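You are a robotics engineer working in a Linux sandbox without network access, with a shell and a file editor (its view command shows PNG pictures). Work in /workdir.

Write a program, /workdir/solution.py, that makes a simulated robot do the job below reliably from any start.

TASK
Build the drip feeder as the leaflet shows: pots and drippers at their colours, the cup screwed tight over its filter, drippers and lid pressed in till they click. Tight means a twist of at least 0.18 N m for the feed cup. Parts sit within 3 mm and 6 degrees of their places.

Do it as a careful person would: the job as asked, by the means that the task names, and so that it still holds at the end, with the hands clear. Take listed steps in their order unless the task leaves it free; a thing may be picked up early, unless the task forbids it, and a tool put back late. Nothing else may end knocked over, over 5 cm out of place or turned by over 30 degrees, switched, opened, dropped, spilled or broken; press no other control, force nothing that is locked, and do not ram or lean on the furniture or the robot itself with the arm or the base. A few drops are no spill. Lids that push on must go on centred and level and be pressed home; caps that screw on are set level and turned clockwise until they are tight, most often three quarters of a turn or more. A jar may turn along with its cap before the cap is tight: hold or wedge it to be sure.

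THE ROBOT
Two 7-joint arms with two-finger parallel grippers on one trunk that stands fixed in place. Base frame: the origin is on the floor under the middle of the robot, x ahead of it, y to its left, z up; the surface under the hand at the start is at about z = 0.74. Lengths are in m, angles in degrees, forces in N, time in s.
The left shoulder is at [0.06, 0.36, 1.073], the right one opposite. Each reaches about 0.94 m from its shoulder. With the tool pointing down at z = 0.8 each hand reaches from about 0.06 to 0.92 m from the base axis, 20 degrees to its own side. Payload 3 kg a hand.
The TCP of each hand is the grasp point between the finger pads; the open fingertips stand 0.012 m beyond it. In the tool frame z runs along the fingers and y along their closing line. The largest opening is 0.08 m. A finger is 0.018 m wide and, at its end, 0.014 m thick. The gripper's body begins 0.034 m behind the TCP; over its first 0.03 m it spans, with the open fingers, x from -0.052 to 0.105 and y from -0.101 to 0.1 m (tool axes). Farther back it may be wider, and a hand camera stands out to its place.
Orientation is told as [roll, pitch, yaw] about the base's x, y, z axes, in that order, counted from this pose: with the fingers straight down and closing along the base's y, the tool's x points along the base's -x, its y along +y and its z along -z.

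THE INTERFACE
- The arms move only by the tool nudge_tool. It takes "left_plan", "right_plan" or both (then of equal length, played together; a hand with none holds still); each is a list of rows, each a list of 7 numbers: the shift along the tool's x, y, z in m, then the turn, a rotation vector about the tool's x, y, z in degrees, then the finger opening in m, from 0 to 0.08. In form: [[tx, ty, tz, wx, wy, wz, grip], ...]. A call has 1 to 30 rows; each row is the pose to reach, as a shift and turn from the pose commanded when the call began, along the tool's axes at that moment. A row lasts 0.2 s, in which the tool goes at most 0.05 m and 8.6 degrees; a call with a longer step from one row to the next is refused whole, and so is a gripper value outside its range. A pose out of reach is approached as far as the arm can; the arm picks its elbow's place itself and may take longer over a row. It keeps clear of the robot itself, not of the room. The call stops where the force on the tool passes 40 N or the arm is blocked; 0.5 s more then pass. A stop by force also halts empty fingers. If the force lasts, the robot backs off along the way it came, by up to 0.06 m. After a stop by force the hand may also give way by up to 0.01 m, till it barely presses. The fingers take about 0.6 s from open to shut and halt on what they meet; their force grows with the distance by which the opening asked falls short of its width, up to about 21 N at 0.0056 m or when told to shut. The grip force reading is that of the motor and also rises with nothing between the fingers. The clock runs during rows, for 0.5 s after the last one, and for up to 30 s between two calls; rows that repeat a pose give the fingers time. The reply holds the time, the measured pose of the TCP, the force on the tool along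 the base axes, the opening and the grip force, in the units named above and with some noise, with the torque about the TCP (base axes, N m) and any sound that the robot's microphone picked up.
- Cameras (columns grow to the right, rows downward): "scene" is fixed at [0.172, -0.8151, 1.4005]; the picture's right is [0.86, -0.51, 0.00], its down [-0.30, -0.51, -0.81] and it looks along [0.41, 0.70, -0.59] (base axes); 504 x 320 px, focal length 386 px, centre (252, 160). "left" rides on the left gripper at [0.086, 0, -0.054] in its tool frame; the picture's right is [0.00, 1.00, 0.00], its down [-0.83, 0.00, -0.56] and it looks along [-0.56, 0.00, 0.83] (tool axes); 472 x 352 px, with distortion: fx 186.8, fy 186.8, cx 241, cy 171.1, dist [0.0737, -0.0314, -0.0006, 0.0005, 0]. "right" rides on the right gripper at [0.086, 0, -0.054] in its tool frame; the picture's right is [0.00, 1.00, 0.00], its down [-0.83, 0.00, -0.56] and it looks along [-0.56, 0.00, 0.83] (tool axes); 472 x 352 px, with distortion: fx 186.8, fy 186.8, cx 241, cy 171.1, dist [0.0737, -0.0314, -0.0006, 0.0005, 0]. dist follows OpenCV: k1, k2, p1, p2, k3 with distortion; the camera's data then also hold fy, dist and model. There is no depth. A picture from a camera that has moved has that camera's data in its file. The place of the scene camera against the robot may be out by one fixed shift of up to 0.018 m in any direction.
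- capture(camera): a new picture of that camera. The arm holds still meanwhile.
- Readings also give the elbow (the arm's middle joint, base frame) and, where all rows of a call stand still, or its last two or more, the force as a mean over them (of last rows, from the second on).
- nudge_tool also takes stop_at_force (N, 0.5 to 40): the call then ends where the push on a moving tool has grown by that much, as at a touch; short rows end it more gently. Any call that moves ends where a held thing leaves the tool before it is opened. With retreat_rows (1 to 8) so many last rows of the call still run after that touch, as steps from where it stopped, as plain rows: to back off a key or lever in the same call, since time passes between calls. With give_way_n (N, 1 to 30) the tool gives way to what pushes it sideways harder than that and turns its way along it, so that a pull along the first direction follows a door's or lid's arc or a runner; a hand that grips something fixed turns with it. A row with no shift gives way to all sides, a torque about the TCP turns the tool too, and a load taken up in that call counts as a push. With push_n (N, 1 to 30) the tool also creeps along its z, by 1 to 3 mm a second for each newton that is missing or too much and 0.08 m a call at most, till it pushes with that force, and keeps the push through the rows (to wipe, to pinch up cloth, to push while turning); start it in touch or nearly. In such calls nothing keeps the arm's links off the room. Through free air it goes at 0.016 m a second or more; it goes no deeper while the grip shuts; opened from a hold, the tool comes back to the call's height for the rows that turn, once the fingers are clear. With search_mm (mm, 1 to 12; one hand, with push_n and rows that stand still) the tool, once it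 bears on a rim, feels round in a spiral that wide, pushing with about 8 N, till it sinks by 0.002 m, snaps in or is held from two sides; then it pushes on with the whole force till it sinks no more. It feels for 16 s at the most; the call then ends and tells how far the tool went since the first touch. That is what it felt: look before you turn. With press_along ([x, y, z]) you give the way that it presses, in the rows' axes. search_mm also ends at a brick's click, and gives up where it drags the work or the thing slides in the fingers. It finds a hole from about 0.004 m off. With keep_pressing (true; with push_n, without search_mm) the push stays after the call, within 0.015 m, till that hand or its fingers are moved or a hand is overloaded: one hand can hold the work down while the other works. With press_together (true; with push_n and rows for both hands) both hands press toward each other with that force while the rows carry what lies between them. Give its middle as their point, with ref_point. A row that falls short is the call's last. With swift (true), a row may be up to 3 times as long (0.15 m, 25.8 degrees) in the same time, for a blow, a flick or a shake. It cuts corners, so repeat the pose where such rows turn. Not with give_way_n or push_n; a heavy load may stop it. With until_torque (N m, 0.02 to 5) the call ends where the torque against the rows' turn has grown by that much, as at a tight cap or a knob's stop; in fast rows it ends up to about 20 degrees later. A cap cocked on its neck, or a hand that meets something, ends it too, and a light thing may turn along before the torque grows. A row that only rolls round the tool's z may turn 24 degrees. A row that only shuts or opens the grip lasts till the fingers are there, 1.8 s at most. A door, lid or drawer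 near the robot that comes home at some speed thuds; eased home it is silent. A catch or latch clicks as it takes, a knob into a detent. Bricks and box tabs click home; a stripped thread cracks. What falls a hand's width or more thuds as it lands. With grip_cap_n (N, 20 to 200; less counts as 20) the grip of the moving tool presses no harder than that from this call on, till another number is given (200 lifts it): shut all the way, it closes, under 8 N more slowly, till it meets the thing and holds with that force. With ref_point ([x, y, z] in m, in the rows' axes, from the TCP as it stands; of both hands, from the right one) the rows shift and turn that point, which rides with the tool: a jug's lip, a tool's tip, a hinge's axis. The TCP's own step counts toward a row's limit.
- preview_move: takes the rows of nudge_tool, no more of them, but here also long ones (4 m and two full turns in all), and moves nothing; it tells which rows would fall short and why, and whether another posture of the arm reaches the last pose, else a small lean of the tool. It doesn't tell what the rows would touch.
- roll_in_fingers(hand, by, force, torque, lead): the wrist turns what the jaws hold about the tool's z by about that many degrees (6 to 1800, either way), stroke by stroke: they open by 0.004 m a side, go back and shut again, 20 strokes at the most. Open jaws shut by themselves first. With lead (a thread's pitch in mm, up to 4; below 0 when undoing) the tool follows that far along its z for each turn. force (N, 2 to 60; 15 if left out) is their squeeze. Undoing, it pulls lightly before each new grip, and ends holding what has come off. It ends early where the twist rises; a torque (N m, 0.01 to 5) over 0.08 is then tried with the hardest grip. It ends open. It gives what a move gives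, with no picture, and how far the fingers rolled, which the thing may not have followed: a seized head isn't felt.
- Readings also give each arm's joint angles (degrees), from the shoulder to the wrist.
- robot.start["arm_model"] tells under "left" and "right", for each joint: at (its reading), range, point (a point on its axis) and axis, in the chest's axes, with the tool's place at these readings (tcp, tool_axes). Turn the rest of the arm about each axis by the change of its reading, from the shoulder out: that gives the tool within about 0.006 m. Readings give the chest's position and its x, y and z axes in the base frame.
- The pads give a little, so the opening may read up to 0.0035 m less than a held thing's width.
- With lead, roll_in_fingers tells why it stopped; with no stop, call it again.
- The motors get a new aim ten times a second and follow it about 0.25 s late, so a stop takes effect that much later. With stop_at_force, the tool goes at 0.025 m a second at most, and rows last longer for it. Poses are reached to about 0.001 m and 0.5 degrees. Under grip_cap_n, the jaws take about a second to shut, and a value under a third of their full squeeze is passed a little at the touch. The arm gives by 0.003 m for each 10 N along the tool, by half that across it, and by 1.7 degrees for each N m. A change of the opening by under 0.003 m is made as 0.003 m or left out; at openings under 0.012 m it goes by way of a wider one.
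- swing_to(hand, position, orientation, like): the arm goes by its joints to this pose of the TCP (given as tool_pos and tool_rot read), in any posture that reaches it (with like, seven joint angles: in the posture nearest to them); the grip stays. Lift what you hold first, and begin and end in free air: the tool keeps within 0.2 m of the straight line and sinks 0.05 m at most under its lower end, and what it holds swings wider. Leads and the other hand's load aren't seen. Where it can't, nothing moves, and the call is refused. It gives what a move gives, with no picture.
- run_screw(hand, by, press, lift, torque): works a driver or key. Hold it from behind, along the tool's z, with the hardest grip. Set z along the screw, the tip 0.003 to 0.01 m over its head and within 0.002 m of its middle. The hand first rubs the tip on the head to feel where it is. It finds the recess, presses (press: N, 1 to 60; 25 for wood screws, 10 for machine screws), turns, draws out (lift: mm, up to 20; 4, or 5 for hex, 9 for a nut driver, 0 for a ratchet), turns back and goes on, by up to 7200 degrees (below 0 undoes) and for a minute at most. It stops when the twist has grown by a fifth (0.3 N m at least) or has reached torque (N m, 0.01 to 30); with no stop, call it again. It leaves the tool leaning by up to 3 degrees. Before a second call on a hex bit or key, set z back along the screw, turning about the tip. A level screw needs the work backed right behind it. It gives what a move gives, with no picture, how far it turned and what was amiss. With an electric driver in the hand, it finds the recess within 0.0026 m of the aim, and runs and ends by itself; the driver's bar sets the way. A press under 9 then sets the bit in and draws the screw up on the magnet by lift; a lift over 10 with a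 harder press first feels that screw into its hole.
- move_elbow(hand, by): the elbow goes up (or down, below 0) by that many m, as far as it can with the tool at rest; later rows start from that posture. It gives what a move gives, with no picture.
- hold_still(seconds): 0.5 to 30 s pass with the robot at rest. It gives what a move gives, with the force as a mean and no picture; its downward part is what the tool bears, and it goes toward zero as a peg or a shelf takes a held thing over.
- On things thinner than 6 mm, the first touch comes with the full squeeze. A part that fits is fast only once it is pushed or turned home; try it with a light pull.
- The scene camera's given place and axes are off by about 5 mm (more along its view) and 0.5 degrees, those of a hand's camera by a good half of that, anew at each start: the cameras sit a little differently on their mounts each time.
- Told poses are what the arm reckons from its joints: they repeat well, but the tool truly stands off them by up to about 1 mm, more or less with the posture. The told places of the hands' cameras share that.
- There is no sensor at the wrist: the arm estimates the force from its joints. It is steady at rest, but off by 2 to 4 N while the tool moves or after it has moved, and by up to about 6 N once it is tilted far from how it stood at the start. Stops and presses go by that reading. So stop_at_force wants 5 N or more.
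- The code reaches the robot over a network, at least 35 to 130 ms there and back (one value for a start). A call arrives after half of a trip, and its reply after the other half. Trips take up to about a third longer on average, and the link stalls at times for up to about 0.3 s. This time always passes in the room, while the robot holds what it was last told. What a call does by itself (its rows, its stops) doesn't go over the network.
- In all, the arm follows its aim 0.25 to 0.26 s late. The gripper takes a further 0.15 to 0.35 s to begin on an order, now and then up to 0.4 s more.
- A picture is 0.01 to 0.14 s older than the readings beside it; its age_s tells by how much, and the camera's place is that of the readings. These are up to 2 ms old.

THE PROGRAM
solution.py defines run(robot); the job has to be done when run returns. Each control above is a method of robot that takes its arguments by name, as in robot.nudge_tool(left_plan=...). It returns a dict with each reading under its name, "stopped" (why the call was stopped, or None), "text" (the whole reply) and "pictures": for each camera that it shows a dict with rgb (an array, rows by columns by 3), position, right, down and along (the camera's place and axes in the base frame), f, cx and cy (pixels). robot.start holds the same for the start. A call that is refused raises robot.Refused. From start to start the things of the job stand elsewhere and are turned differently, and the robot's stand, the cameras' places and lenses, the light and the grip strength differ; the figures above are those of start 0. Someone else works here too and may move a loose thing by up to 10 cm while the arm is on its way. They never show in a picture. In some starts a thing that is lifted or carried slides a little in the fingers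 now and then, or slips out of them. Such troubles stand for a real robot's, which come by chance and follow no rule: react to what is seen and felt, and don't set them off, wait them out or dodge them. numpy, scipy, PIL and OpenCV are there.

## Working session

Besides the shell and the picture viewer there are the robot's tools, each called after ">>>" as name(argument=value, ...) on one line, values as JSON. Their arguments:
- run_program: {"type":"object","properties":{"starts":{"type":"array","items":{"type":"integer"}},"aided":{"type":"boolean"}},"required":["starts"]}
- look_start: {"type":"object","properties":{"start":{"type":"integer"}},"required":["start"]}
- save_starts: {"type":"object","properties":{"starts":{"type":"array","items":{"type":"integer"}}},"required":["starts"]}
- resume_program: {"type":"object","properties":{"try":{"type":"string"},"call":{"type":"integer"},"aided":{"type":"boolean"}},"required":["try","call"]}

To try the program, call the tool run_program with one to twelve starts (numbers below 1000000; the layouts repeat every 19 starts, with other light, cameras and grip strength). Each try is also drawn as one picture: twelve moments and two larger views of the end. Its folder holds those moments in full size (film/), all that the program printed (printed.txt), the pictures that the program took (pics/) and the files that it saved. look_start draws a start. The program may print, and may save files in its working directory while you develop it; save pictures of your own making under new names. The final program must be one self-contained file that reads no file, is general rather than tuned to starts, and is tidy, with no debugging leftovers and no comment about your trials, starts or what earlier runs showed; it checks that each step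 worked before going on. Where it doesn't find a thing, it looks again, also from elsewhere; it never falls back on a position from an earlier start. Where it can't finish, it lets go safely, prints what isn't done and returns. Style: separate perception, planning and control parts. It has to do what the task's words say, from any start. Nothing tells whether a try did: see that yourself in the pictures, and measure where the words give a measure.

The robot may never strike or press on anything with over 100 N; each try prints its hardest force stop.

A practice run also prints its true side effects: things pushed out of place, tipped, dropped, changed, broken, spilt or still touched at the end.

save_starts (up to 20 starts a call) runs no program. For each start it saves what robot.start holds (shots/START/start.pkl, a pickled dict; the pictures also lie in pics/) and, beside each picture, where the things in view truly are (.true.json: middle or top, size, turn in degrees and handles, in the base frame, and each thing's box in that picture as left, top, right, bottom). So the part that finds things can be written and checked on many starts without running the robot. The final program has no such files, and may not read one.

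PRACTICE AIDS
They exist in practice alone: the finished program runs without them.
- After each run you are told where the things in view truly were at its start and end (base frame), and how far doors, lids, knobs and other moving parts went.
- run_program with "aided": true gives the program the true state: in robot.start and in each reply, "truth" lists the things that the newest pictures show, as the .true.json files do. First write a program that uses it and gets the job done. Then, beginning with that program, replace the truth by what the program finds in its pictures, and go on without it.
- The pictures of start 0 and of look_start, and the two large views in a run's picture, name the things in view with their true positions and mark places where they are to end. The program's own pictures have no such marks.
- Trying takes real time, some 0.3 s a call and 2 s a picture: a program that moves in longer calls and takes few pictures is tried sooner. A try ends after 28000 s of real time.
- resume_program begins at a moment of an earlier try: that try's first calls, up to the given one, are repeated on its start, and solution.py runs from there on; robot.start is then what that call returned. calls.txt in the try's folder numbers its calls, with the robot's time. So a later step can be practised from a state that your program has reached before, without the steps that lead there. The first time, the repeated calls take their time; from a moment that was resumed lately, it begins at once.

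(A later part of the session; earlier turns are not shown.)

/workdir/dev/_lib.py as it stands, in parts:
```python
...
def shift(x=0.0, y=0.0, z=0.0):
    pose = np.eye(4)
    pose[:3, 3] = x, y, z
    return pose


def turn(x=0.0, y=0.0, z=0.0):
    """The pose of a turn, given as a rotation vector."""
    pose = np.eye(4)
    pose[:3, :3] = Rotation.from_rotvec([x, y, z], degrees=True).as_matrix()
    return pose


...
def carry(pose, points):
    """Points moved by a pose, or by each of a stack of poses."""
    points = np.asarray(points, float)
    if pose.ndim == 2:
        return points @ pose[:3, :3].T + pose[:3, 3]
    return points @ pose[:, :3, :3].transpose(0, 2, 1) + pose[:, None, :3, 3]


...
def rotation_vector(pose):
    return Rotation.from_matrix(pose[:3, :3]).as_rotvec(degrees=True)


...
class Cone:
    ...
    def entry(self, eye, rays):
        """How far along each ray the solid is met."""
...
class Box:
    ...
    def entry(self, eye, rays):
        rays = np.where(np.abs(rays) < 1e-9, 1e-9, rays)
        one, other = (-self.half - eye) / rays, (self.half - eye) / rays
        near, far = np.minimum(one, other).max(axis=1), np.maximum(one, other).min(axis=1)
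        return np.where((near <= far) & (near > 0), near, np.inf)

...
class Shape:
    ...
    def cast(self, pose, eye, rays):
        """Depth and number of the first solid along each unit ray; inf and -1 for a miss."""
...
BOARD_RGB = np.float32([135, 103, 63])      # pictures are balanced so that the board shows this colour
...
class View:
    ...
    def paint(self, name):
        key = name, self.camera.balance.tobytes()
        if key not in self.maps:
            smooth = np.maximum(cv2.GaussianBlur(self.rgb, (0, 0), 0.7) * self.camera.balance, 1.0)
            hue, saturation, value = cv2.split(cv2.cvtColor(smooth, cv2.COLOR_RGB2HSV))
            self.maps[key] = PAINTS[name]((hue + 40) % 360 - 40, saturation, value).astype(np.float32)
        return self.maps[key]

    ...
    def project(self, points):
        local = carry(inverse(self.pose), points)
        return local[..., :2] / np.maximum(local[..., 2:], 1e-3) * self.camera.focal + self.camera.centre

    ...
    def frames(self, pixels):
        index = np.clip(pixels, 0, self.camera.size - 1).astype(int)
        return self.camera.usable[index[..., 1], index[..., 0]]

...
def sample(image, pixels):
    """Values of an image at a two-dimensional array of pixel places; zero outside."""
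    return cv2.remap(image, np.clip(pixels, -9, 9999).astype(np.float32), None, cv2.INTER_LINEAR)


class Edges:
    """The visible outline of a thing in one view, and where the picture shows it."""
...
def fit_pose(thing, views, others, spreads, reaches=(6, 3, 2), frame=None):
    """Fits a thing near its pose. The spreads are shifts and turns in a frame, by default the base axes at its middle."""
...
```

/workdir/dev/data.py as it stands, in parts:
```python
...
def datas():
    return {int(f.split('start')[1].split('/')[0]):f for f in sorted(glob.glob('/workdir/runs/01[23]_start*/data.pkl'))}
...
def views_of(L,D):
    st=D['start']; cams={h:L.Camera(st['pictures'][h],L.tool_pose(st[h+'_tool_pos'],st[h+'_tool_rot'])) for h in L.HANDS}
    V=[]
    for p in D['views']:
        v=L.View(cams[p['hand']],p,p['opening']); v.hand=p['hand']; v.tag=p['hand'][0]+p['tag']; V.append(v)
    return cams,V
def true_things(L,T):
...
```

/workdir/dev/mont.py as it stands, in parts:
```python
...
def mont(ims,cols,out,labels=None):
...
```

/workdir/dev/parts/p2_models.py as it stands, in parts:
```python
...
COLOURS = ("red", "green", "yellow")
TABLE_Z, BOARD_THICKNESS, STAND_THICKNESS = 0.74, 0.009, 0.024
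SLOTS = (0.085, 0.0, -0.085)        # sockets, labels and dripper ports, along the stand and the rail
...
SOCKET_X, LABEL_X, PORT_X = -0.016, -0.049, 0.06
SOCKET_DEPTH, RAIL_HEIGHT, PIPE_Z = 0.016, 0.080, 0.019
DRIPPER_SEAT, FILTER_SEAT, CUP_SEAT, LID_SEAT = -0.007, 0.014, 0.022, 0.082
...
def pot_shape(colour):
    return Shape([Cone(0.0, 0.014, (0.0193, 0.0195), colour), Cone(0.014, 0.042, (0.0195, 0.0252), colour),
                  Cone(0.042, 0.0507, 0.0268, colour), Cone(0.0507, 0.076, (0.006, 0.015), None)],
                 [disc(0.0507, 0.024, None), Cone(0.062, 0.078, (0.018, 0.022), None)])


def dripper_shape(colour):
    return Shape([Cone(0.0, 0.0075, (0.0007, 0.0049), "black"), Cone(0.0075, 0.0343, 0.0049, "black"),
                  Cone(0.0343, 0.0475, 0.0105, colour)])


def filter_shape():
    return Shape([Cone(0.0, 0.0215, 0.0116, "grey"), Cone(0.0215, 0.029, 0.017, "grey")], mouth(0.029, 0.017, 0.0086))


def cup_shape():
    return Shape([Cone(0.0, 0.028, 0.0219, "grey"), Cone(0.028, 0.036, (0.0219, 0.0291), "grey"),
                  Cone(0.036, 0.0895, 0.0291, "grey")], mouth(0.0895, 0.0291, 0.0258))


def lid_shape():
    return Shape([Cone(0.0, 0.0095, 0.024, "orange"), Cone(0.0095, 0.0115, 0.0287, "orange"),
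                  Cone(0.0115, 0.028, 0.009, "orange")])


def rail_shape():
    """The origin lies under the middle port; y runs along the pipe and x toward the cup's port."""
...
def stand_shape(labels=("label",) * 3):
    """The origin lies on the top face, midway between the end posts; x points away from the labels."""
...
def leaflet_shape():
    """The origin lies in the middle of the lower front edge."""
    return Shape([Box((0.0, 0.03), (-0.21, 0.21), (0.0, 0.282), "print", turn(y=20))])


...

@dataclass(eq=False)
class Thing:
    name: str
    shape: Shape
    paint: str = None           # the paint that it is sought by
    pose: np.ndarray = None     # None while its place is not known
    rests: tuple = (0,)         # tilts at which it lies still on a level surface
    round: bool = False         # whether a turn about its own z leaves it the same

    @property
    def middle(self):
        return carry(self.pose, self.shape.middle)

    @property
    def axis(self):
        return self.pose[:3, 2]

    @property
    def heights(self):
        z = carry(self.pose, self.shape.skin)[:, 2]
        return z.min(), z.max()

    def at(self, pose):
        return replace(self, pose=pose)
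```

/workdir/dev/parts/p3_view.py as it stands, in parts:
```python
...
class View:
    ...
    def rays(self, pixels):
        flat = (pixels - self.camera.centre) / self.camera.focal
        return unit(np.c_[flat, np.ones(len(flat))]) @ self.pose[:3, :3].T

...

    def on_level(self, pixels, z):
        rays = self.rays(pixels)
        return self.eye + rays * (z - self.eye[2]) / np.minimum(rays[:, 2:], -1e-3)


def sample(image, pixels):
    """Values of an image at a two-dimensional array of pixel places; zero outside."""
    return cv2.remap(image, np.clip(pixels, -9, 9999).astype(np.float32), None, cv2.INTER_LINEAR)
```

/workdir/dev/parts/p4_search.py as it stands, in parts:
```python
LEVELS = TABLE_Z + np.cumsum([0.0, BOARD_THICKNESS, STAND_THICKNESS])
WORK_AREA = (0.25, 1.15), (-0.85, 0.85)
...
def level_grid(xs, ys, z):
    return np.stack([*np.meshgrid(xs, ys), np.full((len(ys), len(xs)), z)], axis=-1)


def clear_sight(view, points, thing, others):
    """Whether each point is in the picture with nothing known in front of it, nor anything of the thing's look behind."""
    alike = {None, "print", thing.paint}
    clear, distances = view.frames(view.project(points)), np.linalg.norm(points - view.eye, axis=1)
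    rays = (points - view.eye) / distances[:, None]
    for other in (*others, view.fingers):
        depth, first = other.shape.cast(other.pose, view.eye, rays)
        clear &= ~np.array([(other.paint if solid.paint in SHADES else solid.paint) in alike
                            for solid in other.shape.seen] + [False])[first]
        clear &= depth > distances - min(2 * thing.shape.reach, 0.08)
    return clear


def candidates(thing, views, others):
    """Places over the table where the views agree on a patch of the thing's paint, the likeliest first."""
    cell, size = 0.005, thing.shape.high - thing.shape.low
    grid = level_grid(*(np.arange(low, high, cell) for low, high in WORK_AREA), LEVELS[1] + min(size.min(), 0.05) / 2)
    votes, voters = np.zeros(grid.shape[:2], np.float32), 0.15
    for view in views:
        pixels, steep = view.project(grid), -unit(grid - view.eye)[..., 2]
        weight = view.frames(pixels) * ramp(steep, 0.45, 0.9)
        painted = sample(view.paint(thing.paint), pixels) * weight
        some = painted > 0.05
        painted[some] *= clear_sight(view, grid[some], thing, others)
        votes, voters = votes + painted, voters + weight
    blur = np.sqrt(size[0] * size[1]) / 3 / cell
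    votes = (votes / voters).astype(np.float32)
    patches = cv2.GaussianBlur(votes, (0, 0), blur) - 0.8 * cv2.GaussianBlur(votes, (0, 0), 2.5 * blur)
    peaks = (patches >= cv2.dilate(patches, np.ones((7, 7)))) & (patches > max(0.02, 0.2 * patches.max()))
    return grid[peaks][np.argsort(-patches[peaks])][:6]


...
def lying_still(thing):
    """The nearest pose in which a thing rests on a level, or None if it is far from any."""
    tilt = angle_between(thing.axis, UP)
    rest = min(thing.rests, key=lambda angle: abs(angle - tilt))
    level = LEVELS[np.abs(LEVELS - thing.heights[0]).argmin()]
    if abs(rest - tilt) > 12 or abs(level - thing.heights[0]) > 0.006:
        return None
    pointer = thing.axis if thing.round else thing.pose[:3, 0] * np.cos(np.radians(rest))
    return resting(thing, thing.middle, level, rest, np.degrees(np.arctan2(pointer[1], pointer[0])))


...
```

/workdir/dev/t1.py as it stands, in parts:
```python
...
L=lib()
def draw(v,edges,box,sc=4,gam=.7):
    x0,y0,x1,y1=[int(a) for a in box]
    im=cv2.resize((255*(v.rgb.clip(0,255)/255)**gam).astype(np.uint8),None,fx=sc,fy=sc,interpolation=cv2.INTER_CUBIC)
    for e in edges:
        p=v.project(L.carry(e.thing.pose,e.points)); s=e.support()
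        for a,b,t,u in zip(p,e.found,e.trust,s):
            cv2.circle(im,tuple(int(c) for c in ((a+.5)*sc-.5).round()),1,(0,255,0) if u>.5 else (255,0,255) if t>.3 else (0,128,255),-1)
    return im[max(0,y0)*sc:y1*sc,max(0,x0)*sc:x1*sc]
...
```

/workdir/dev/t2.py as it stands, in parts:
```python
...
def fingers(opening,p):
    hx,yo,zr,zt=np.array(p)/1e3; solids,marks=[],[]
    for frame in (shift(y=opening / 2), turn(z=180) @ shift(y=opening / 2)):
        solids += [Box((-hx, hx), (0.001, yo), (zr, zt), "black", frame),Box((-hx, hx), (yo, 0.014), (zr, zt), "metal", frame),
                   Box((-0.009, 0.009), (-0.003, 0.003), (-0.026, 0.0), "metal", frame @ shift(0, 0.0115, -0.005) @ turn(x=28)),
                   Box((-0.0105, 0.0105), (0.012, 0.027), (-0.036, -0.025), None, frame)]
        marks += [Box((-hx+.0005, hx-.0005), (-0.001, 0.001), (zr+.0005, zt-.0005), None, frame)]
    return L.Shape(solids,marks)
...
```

```bash
cd /workdir
python3 - <<'E'
import re
p='/workdir/dev/parts/p2_models.py'; s=open(p).read()
s=s.rstrip()+'''


@dataclass
class Site:
    """A round section of a part that the pads can close on; z of its frame is the section's axis."""
    frame: np.ndarray
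    width: float
    cost: float = 0.0
    steepest: float = 180.0     # the largest lean of the tool against the part with which it can be fitted


@dataclass(eq=False)
class Part(Thing):
    sites: tuple = ()
    base: Thing = None          # what it is fitted to
    seat: np.ndarray = None     # its pose there, in the frame of the base
    depth: float = 0.0          # how far it goes into or over the base
    drop: float = 0.0           # how far above its seat it may be let go
    fitted: bool = False

    @property
    def home(self):
        return self.base.pose @ self.seat


def pot_part(colour, stand, slot):
    sites = Site(shift(z=0.0455), 0.0536), Site(shift(z=0.029), 0.047, 3.0)
    return Part(colour + " pot", pot_shape(colour), colour, None, (0, 80, 180), True, sites,
                stand, shift(SOCKET_X, slot, -SOCKET_DEPTH), SOCKET_DEPTH, 0.004)


def rail_part(stand):
    sites = [Site(shift(0.027, 0.0, PIPE_Z) @ turn(y=90), 0.0155), Site(shift(PORT_X, 0.0, 0.025), 0.034, 1.5)]
    sites += [Site(shift(0.0, y, PIPE_Z) @ turn(x=90), 0.0155, 30 * abs(y)) for y in (0.035, -0.035, 0.055, -0.055)]
    return Part("rail", rail_shape(), "blue", None, (0, 180), False, tuple(sites),
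                stand, shift(z=RAIL_HEIGHT), 0.012, 0.0)


def dripper_part(colour, rail, slot):
    sites = (Site(shift(z=0.041), 0.0212), Site(shift(z=0.047), 0.0212, 1.0),
             Site(shift(z=0.023), 0.0098, 2.0, -1), Site(shift(z=0.014), 0.0098, 3.0, -1))
    return Part(colour + " dripper", dripper_shape(colour), colour, None, (0, 77, 180), True, sites,
                rail, shift(0.0, slot, DRIPPER_SEAT), 0.034, 0.012)


def filter_part(rail):
    sites = Site(shift(z=0.0255), 0.034), Site(shift(z=0.01), 0.0235, 2.0, -1)
    return Part("filter", filter_shape(), "grey", None, (0, 75, 180), True, sites,
                rail, shift(PORT_X, 0.0, FILTER_SEAT), 0.020, 0.008)


def cup_part(rail):
    sites = Site(shift(z=0.075), 0.058, 0.0, 1), Site(shift(z=0.06), 0.058, 0.0, -1)
    return Part("cup", cup_shape(), "grey", None, (0, 90, 180), True, sites,
                rail, shift(PORT_X, 0.0, CUP_SEAT), 0.021, 0.0)


def lid_part(cup):
    sites = Site(shift(z=0.021), 0.018, 0.0, 31), Site(shift(z=0.0105), 0.0574, 5.0, -1)
    return Part("lid", lid_shape(), "orange", None, (0, 141, 180), True, sites, cup, shift(z=LID_SEAT), 0.008, 0.0)
'''
open(p,'w').write(s+'\n\n')

p='/workdir/dev/parts/p4_search.py'; s=open(p).read()
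s=s.replace('''def clear_sight(''','''def peaks(image, grid, least, count):
    """The points of a grid at the highest local maxima of an image."""
    found = (image >= cv2.dilate(image, np.ones((7, 7)))) & (image > least)
    return grid[found][np.argsort(-image[found])][:count]


def clear_sight(''')
s=s.replace('''    peaks = (patches >= cv2.dilate(patches, np.ones((7, 7)))) & (patches > max(0.02, 0.2 * patches.max()))
    return grid[peaks][np.argsort(-patches[peaks])][:6]
''','''    return peaks(patches, grid, max(0.02, 0.2 * patches.max()), 6)
''')
s=s.replace('''    pointer = thing.axis if thing.round else thing.pose[:3, 0] * np.cos(np.radians(rest))
''','''    pointer = thing.axis if rest % 180 else thing.pose[:3, 0] * np.cos(np.radians(rest))
''')
s=s.rstrip()+'''


def find_stand(view):
    """The stand, known by its row of three labels, and the labels' colours along it; None if it is not seen."""
    grid = level_grid(*(np.arange(low, high, 0.003) for low, high in WORK_AREA), LEVELS[2])
    pixels, patches, found = view.project(grid), [], []
    for colour in COLOURS:
        painted = cv2.GaussianBlur(sample(view.paint(colour), pixels) * view.frames(pixels), (0, 0), 4)
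        patches.append([(colour, point) for point in peaks(painted, grid, 0.04, 8)])
    for row in itertools.chain(*(itertools.permutations(three) for three in itertools.product(*patches))):
        labels, (first, middle, last) = zip(*row)
        along = first - last
        if abs(np.linalg.norm(along) - 2 * SLOTS[0]) < 0.025 and np.linalg.norm((first + last) / 2 - middle) < 0.02:
            pose = shift(*(first + middle + last) / 3) @ turn(z=np.degrees(np.arctan2(-along[0], along[1])))
            stand = Thing("stand", stand_shape(labels), "mahogany", pose @ shift(x=-LABEL_X))
            fit = fit_pose(stand, [view], (), [0.01, 0.01, 0.005, 0.5, 0.5, 4.0], (8, 5, 3, 2))
            found.append((fit.share, stand.at(fit.pose), labels))
    best = max(found, key=lambda entry: entry[0], default=[0.0])
    return best[1:] if best[0] > 0.45 else None


def find_leaflet(views, board):
    """The leaflet stands behind the board: it is where print fills the foot of its face and ends at its edges."""
    across, up = (a.ravel() for a in np.meshgrid(np.arange(-0.235, 0.24, 0.01), np.arange(-0.035, 0.06, 0.01)))
    face = carry(turn(y=20), np.c_[0 * up, across, up])
    signs = np.where((np.abs(across) < 0.21) & (up > 0), 1.0, -1.0)
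    places = level_grid(np.arange(0.13, 0.35, 0.004), np.arange(-0.55, 0.55, 0.008), -BOARD_THICKNESS).reshape(-1, 3)
    scores = 0.0
    for view in views:
        pixels = view.project(carry(board.pose, places[:, None] + face))
        scores += ((sample(view.paint("print"), pixels) - 0.4) * view.frames(pixels) * (pixels[..., 1] < 230)) @ signs
    return Thing("leaflet", leaflet_shape(), "print", board.pose @ shift(*places[scores.argmax()]))


def balance_colours(views, board):
    """Sets a camera's colour balance from the bare ends of the board."""
    ends = level_grid(np.linspace(-0.14, 0.14, 15), np.outer((1, -1), np.linspace(0.19, 0.35, 9)).ravel(), 0.0)
    colours = []
    for view in views:
        points = carry(board.pose, ends.reshape(-1, 3))
        colours += list(sample(view.rgb, view.project(points)[None])[0][clear_sight(view, points, board, ())])
    if len(colours) > 30:
        views[0].camera.balance = BOARD_RGB / np.median(colours, axis=0)
'''
open(p,'w').write(s+'\n\n')
E
cat > dev/t6.py <<'E'
from t3 import *
ims=[]
for s in datas():
    D=get(s); cams,V=views_of(L,D); T=true_things(L,D['truth']); t0=time.time()
    f=L.find_stand(V[0]); t1=time.time()
    print(s,end=' ')
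    if not f: print('no stand'); continue
    st,labels=f
    print('stand',((st.pose-T['stand'].pose)[:3,3]*1e3).round(),L.rotation_vector(st.pose).round(1),labels,round(L.fit_pose(st,V[:1],(),[.001]*6,(2,)).share,2),f'{t1-t0:.1f}s',end=' ')
    L.balance_colours(V[:1],T['board'])
    lf=L.find_leaflet(V[:1],T['board']); l2=L.find_leaflet(V[:6],T['board'])
    print('leaflet',((lf.pose-T['board'].pose)[:3,3]*1e3).round(),((l2.pose-T['board'].pose)[:3,3]*1e3).round(),f'{time.time()-t1:.1f}s')
    ims.append(draw(V[0],[L.Edges(lf,V[0],[],2),L.Edges(st,V[0],[],2)],(0,0,472,352),1))
mont(ims,4,'../view/m.png')
E
cd dev; export OMP_NUM_THREADS=1 OPENBLAS_NUM_THREADS=1; python3 t6.py
```

```text
22 no stand
19 no stand
23 no stand
24 no stand
25 no stand
28 no stand
30 no stand
32 no stand
33 no stand
35 no stand
37 no standTraceback (most recent call last):
  File "/workdir/dev/t6.py", line 14, in <module>
    mont(ims,4,'../view/m.png')
    ~~~~^^^^^^^^^^^^^^^^^^^^^^^
  File "/workdir/dev/mont.py", line 5, in mont
    h=max(i.shape[0] for i in ims); w=max(i.shape[1] for i in ims)
ValueError: max() iterable argument is empty
```

```bash
cd /workdir/dev; export OMP_NUM_THREADS=1 OPENBLAS_NUM_THREADS=1; python3 - <<'E'
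from t3 import *
ims=[]
for s in (22,25):
    D=get(s); cams,V=views_of(L,D); T=true_things(L,D['truth']); view=V[0]
    grid = L.level_grid(*(np.arange(low, high, 0.003) for low, high in L.WORK_AREA), L.LEVELS[2])
    px=view.project(grid)
    for c in L.COLOURS:
        painted = cv2.GaussianBlur(L.sample(view.paint(c), px) * view.frames(px), (0, 0), 4)
        print(c,L.peaks(painted,grid,.04,8)[:,:2].round(3).tolist())
    print(T['stand'].pose[:3,3])
    st=L.Thing('s',L.stand_shape(L.COLOURS),'mahogany',T['stand'].pose)
    f=L.fit_pose(st,[view],(),[0.01, 0.01, 0.005, 0.5, 0.5, 4.0], (8, 5, 3, 2)); print(f.share)
    ims.append(draw(view,[L.Edges(st.at(f.pose),view,[],2)],(100,100,350,260),3))
    ims.append(cv2.resize((np.dstack([view.paint(c) for c in ('mahogany','green','yellow')])*255).astype(np.uint8)[100:260,100:350],None,fx=3,fy=3))
mont(ims,2,'../view/m.png')
E
```

```text
red [[0.706, -0.316], [0.793, 0.191], [0.703, -0.01], [1.006, 0.188], [1.039, 0.035], [1.024, 0.059], [0.988, 0.056]]
green [[0.631, 0.083], [0.595, -0.328], [0.694, 0.254], [0.703, -0.109], [0.73, -0.352], [1.006, 0.026], [1.147, -0.343]]
yellow [[0.931, 0.617], [0.667, 0.191], [1.147, -0.226], [1.147, -0.448], [1.147, -0.523], [1.147, -0.61], [1.147, -0.133], [1.147, -0.664]]
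[ 0.748 -0.1    0.773]
0.880021075738486
red [[0.754, 0.23], [0.649, 0.131], [0.601, -0.163], [0.976, 0.167]]
green [[0.613, 0.251], [0.613, 0.302], [0.583, -0.271], [0.622, -0.178], [0.943, 0.155], [0.649, 0.044]]
yellow [[1.147, -0.022], [1.147, -0.025], [1.144, -0.022], [1.141, -0.01], [1.147, -0.013], [1.144, -0.013], [1.141, -0.013], [1.138, -0.013]]
[0.698 0.05  0.773]
0.785597513195962
```

View /workdir/view/m.png

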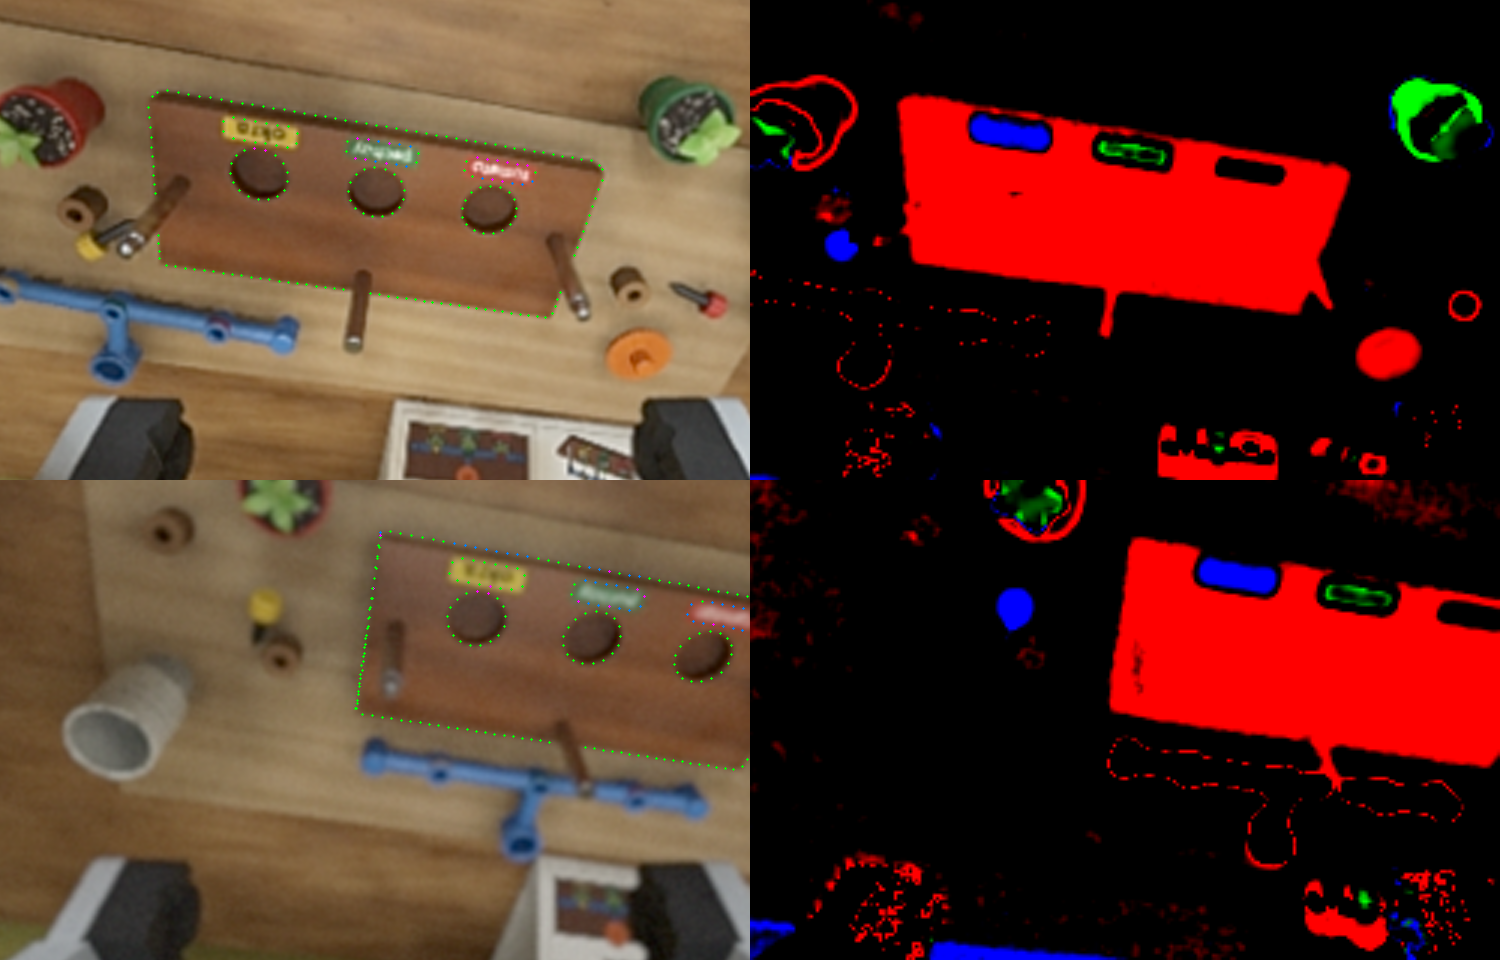

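```bash
cd /workdir; python3 - <<'E'
p='/workdir/dev/parts/p4_search.py'; s=open(p).read()
s=s.replace('''    for colour in COLOURS:
        painted = cv2.GaussianBlur(sample(view.paint(colour), pixels) * view.frames(pixels), (0, 0), 4)
        patches.append([(colour, point) for point in peaks(painted, grid, 0.04, 8)])
''','''    wood = cv2.GaussianBlur(sample(view.paint("mahogany"), pixels), (0, 0), 10)
    for colour in COLOURS:
        painted = cv2.GaussianBlur(sample(view.paint(colour), pixels), (0, 0), 4)
        patches.append([(colour, point) for point in peaks(painted * wood, grid, 0.005, 6)])
''')
open(p,'w').write(s)
E
cd dev; export OMP_NUM_THREADS=1 OPENBLAS_NUM_THREADS=1; python3 t6.py
```

```text
22 stand [ 2. -2.  4.] [-0.  -0.3 -0.1] ('red', 'green', 'yellow') 0.88 0.1s leaflet [ 198. -190.   -9.] [174. 178.  -9.] 1.9s
19 stand [2. 0. 1.] [ 0.  -0.1  0.1] ('red', 'green', 'yellow') 0.81 0.1s leaflet [174. 290.  -9.] [174. 282.  -9.] 1.7s
23 stand [-1. -6. -2.] [-0.1  0.1  0.1] ('red', 'green', 'yellow') 0.81 0.1s leaflet [178. -78.  -9.] [166. 170.  -9.] 1.6s
24 stand [ 0.  6. -2.] [0.1 0.1 0.1] ('red', 'green', 'yellow') 0.91 0.1s leaflet [174. 186.  -9.] [174. 178.  -9.] 1.7s
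25 stand [-0. -5. -0.] [-0.3  0.1 -0.1] ('red', 'green', 'yellow') 0.79 0.1s leaflet [146. 194.  -9.] [166. 186.  -9.] 1.6s
28 stand [-0.  1.  1.] [ 0.   0.1 -0.1] ('red', 'green', 'yellow') 0.74 0.1s leaflet [166. 258.  -9.] [162. 250.  -9.] 1.7s
30 stand [ 1. -1.  2.] [0.1 0.1 0.5] ('red', 'green', 'yellow') 0.79 0.1s leaflet [166. 258.  -9.] [166. 258.  -9.] 1.5s
32 stand [-1. -0. -1.] [-0.3 -0.  -0.1] ('red', 'green', 'yellow') 0.89 0.1s leaflet [150. 250.  -9.] [162. 202.  -9.] 1.7s
33 stand [-1. -1. -0.] [-0.   0.1 -0.3] ('red', 'green', 'yellow') 0.84 0.1s leaflet [178. 282.  -9.] [178. 234.  -9.] 1.6s
35 stand [ 2. -3. -3.] [ 0.   0.  -0.5] ('red', 'green', 'yellow') 0.85 0.1s leaflet [174. 194.  -9.] [174. 154.  -9.] 1.7s
37 stand [ 2. -1. -1.] [ 0.2 -0.1  0.1] ('red', 'green', 'yellow') 0.64 0.1s leaflet [174. 258.  -9.] [174. 226.  -9.] 1.7s
```

View /workdir/view/m.png

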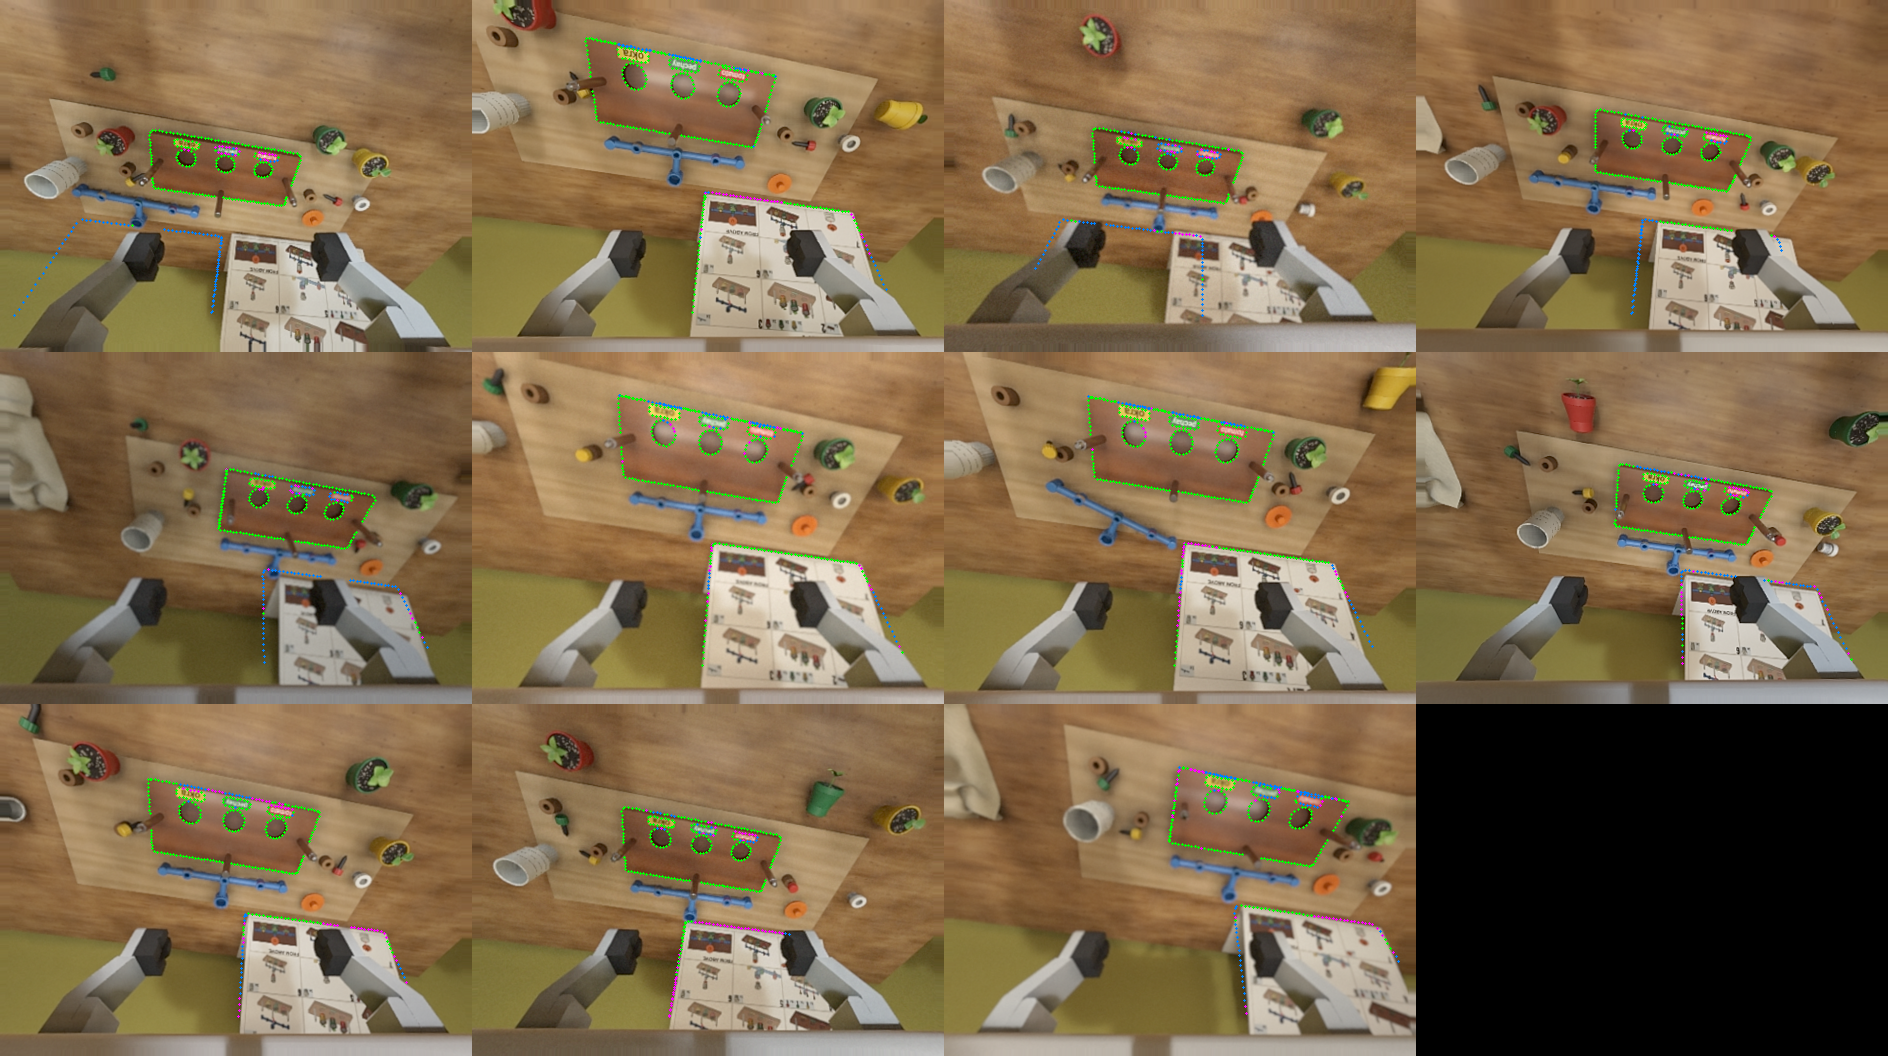

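```bash
cd /workdir; python3 - <<'E'
p='/workdir/dev/parts/p4_search.py'; s=open(p).read()
a=s.index('def find_leaflet'); b=s.index('def balance_colours')
s=s[:a]+'''def find_leaflet(views, board):
    """The leaflet stands behind the board: it is where print fills its face and ends at its edges."""
    across, up = (a.ravel() for a in np.meshgrid(np.arange(-0.255, 0.26, 0.01), np.arange(-0.0375, 0.2, 0.015)))
    face = carry(turn(y=20), np.c_[0 * up, across, up])
    signs = np.where((np.abs(across) < 0.21) & (up > 0), 1.0, -1.0)
    places = level_grid(np.arange(0.13, 0.35, 0.005), np.arange(-0.55, 0.55, 0.008), -BOARD_THICKNESS).reshape(-1, 3)
    scores = 0.0
    for view in views:
        printed = (view.paint("print") - 0.35) * view.unhindered()
        scores += sample(printed, view.project(carry(board.pose, places[:, None] + face))) @ signs
    return Thing("leaflet", leaflet_shape(), "print", board.pose @ shift(*places[scores.argmax()]))


'''+s[b:]
open(p,'w').write(s)
p='/workdir/dev/parts/p3_view.py'; s=open(p).read()
a=s.index('    def on_level'); b=s.index('def sample')
s=s[:a]+'''    def unhindered(self):
        """A mask of the pixels that the hand does not hide."""
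        width, height = self.camera.size
        pixels = np.dstack(np.meshgrid(np.arange(width), np.arange(height))).reshape(-1, 2)
        free = self.fingers.shape.cast(self.tool, self.eye, self.rays(pixels))[1].reshape(height, width) < 0
        return cv2.erode((free & self.camera.usable).astype(np.float32), np.ones((13, 13)))


'''+s[b:]
open(p,'w').write(s)
E
grep -n on_level dev/parts/*; cd dev; export OMP_NUM_THREADS=1 OPENBLAS_NUM_THREADS=1; python3 t6.py | cut -d' ' -f1,12-
```

```text
22 ('red', 'green', 'yellow') 0.88 0.1s leaflet [170. 258.  -9.] [170. 250.  -9.] 2.8s
19 ('red', 'green', 'yellow') 0.81 0.1s leaflet [175. 290.  -9.] [175. 282.  -9.] 2.4s
23 'green', 'yellow') 0.81 0.1s leaflet [160. 250.  -9.] [165. 242.  -9.] 2.3s
24 'green', 'yellow') 0.91 0.1s leaflet [170. 226.  -9.] [170. 218.  -9.] 2.3s
25 'yellow') 0.79 0.1s leaflet [170. 226.  -9.] [165. 226.  -9.] 2.4s
28 0.1 -0.1] ('red', 'green', 'yellow') 0.74 0.1s leaflet [165. 250.  -9.] [165. 250.  -9.] 2.5s
30 'green', 'yellow') 0.79 0.1s leaflet [165. 250.  -9.] [165. 250.  -9.] 2.5s
32 'yellow') 0.89 0.1s leaflet [160. 250.  -9.] [160. 242.  -9.] 2.6s
33 'green', 'yellow') 0.84 0.1s leaflet [175. 282.  -9.] [175. 274.  -9.] 2.6s
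35  -0.5] ('red', 'green', 'yellow') 0.85 0.1s leaflet [175. 194.  -9.] [175. 186.  -9.] 2.5s
37 ('red', 'green', 'yellow') 0.64 0.1s leaflet [175. 250.  -9.] [175. 258.  -9.] 2.7s
```

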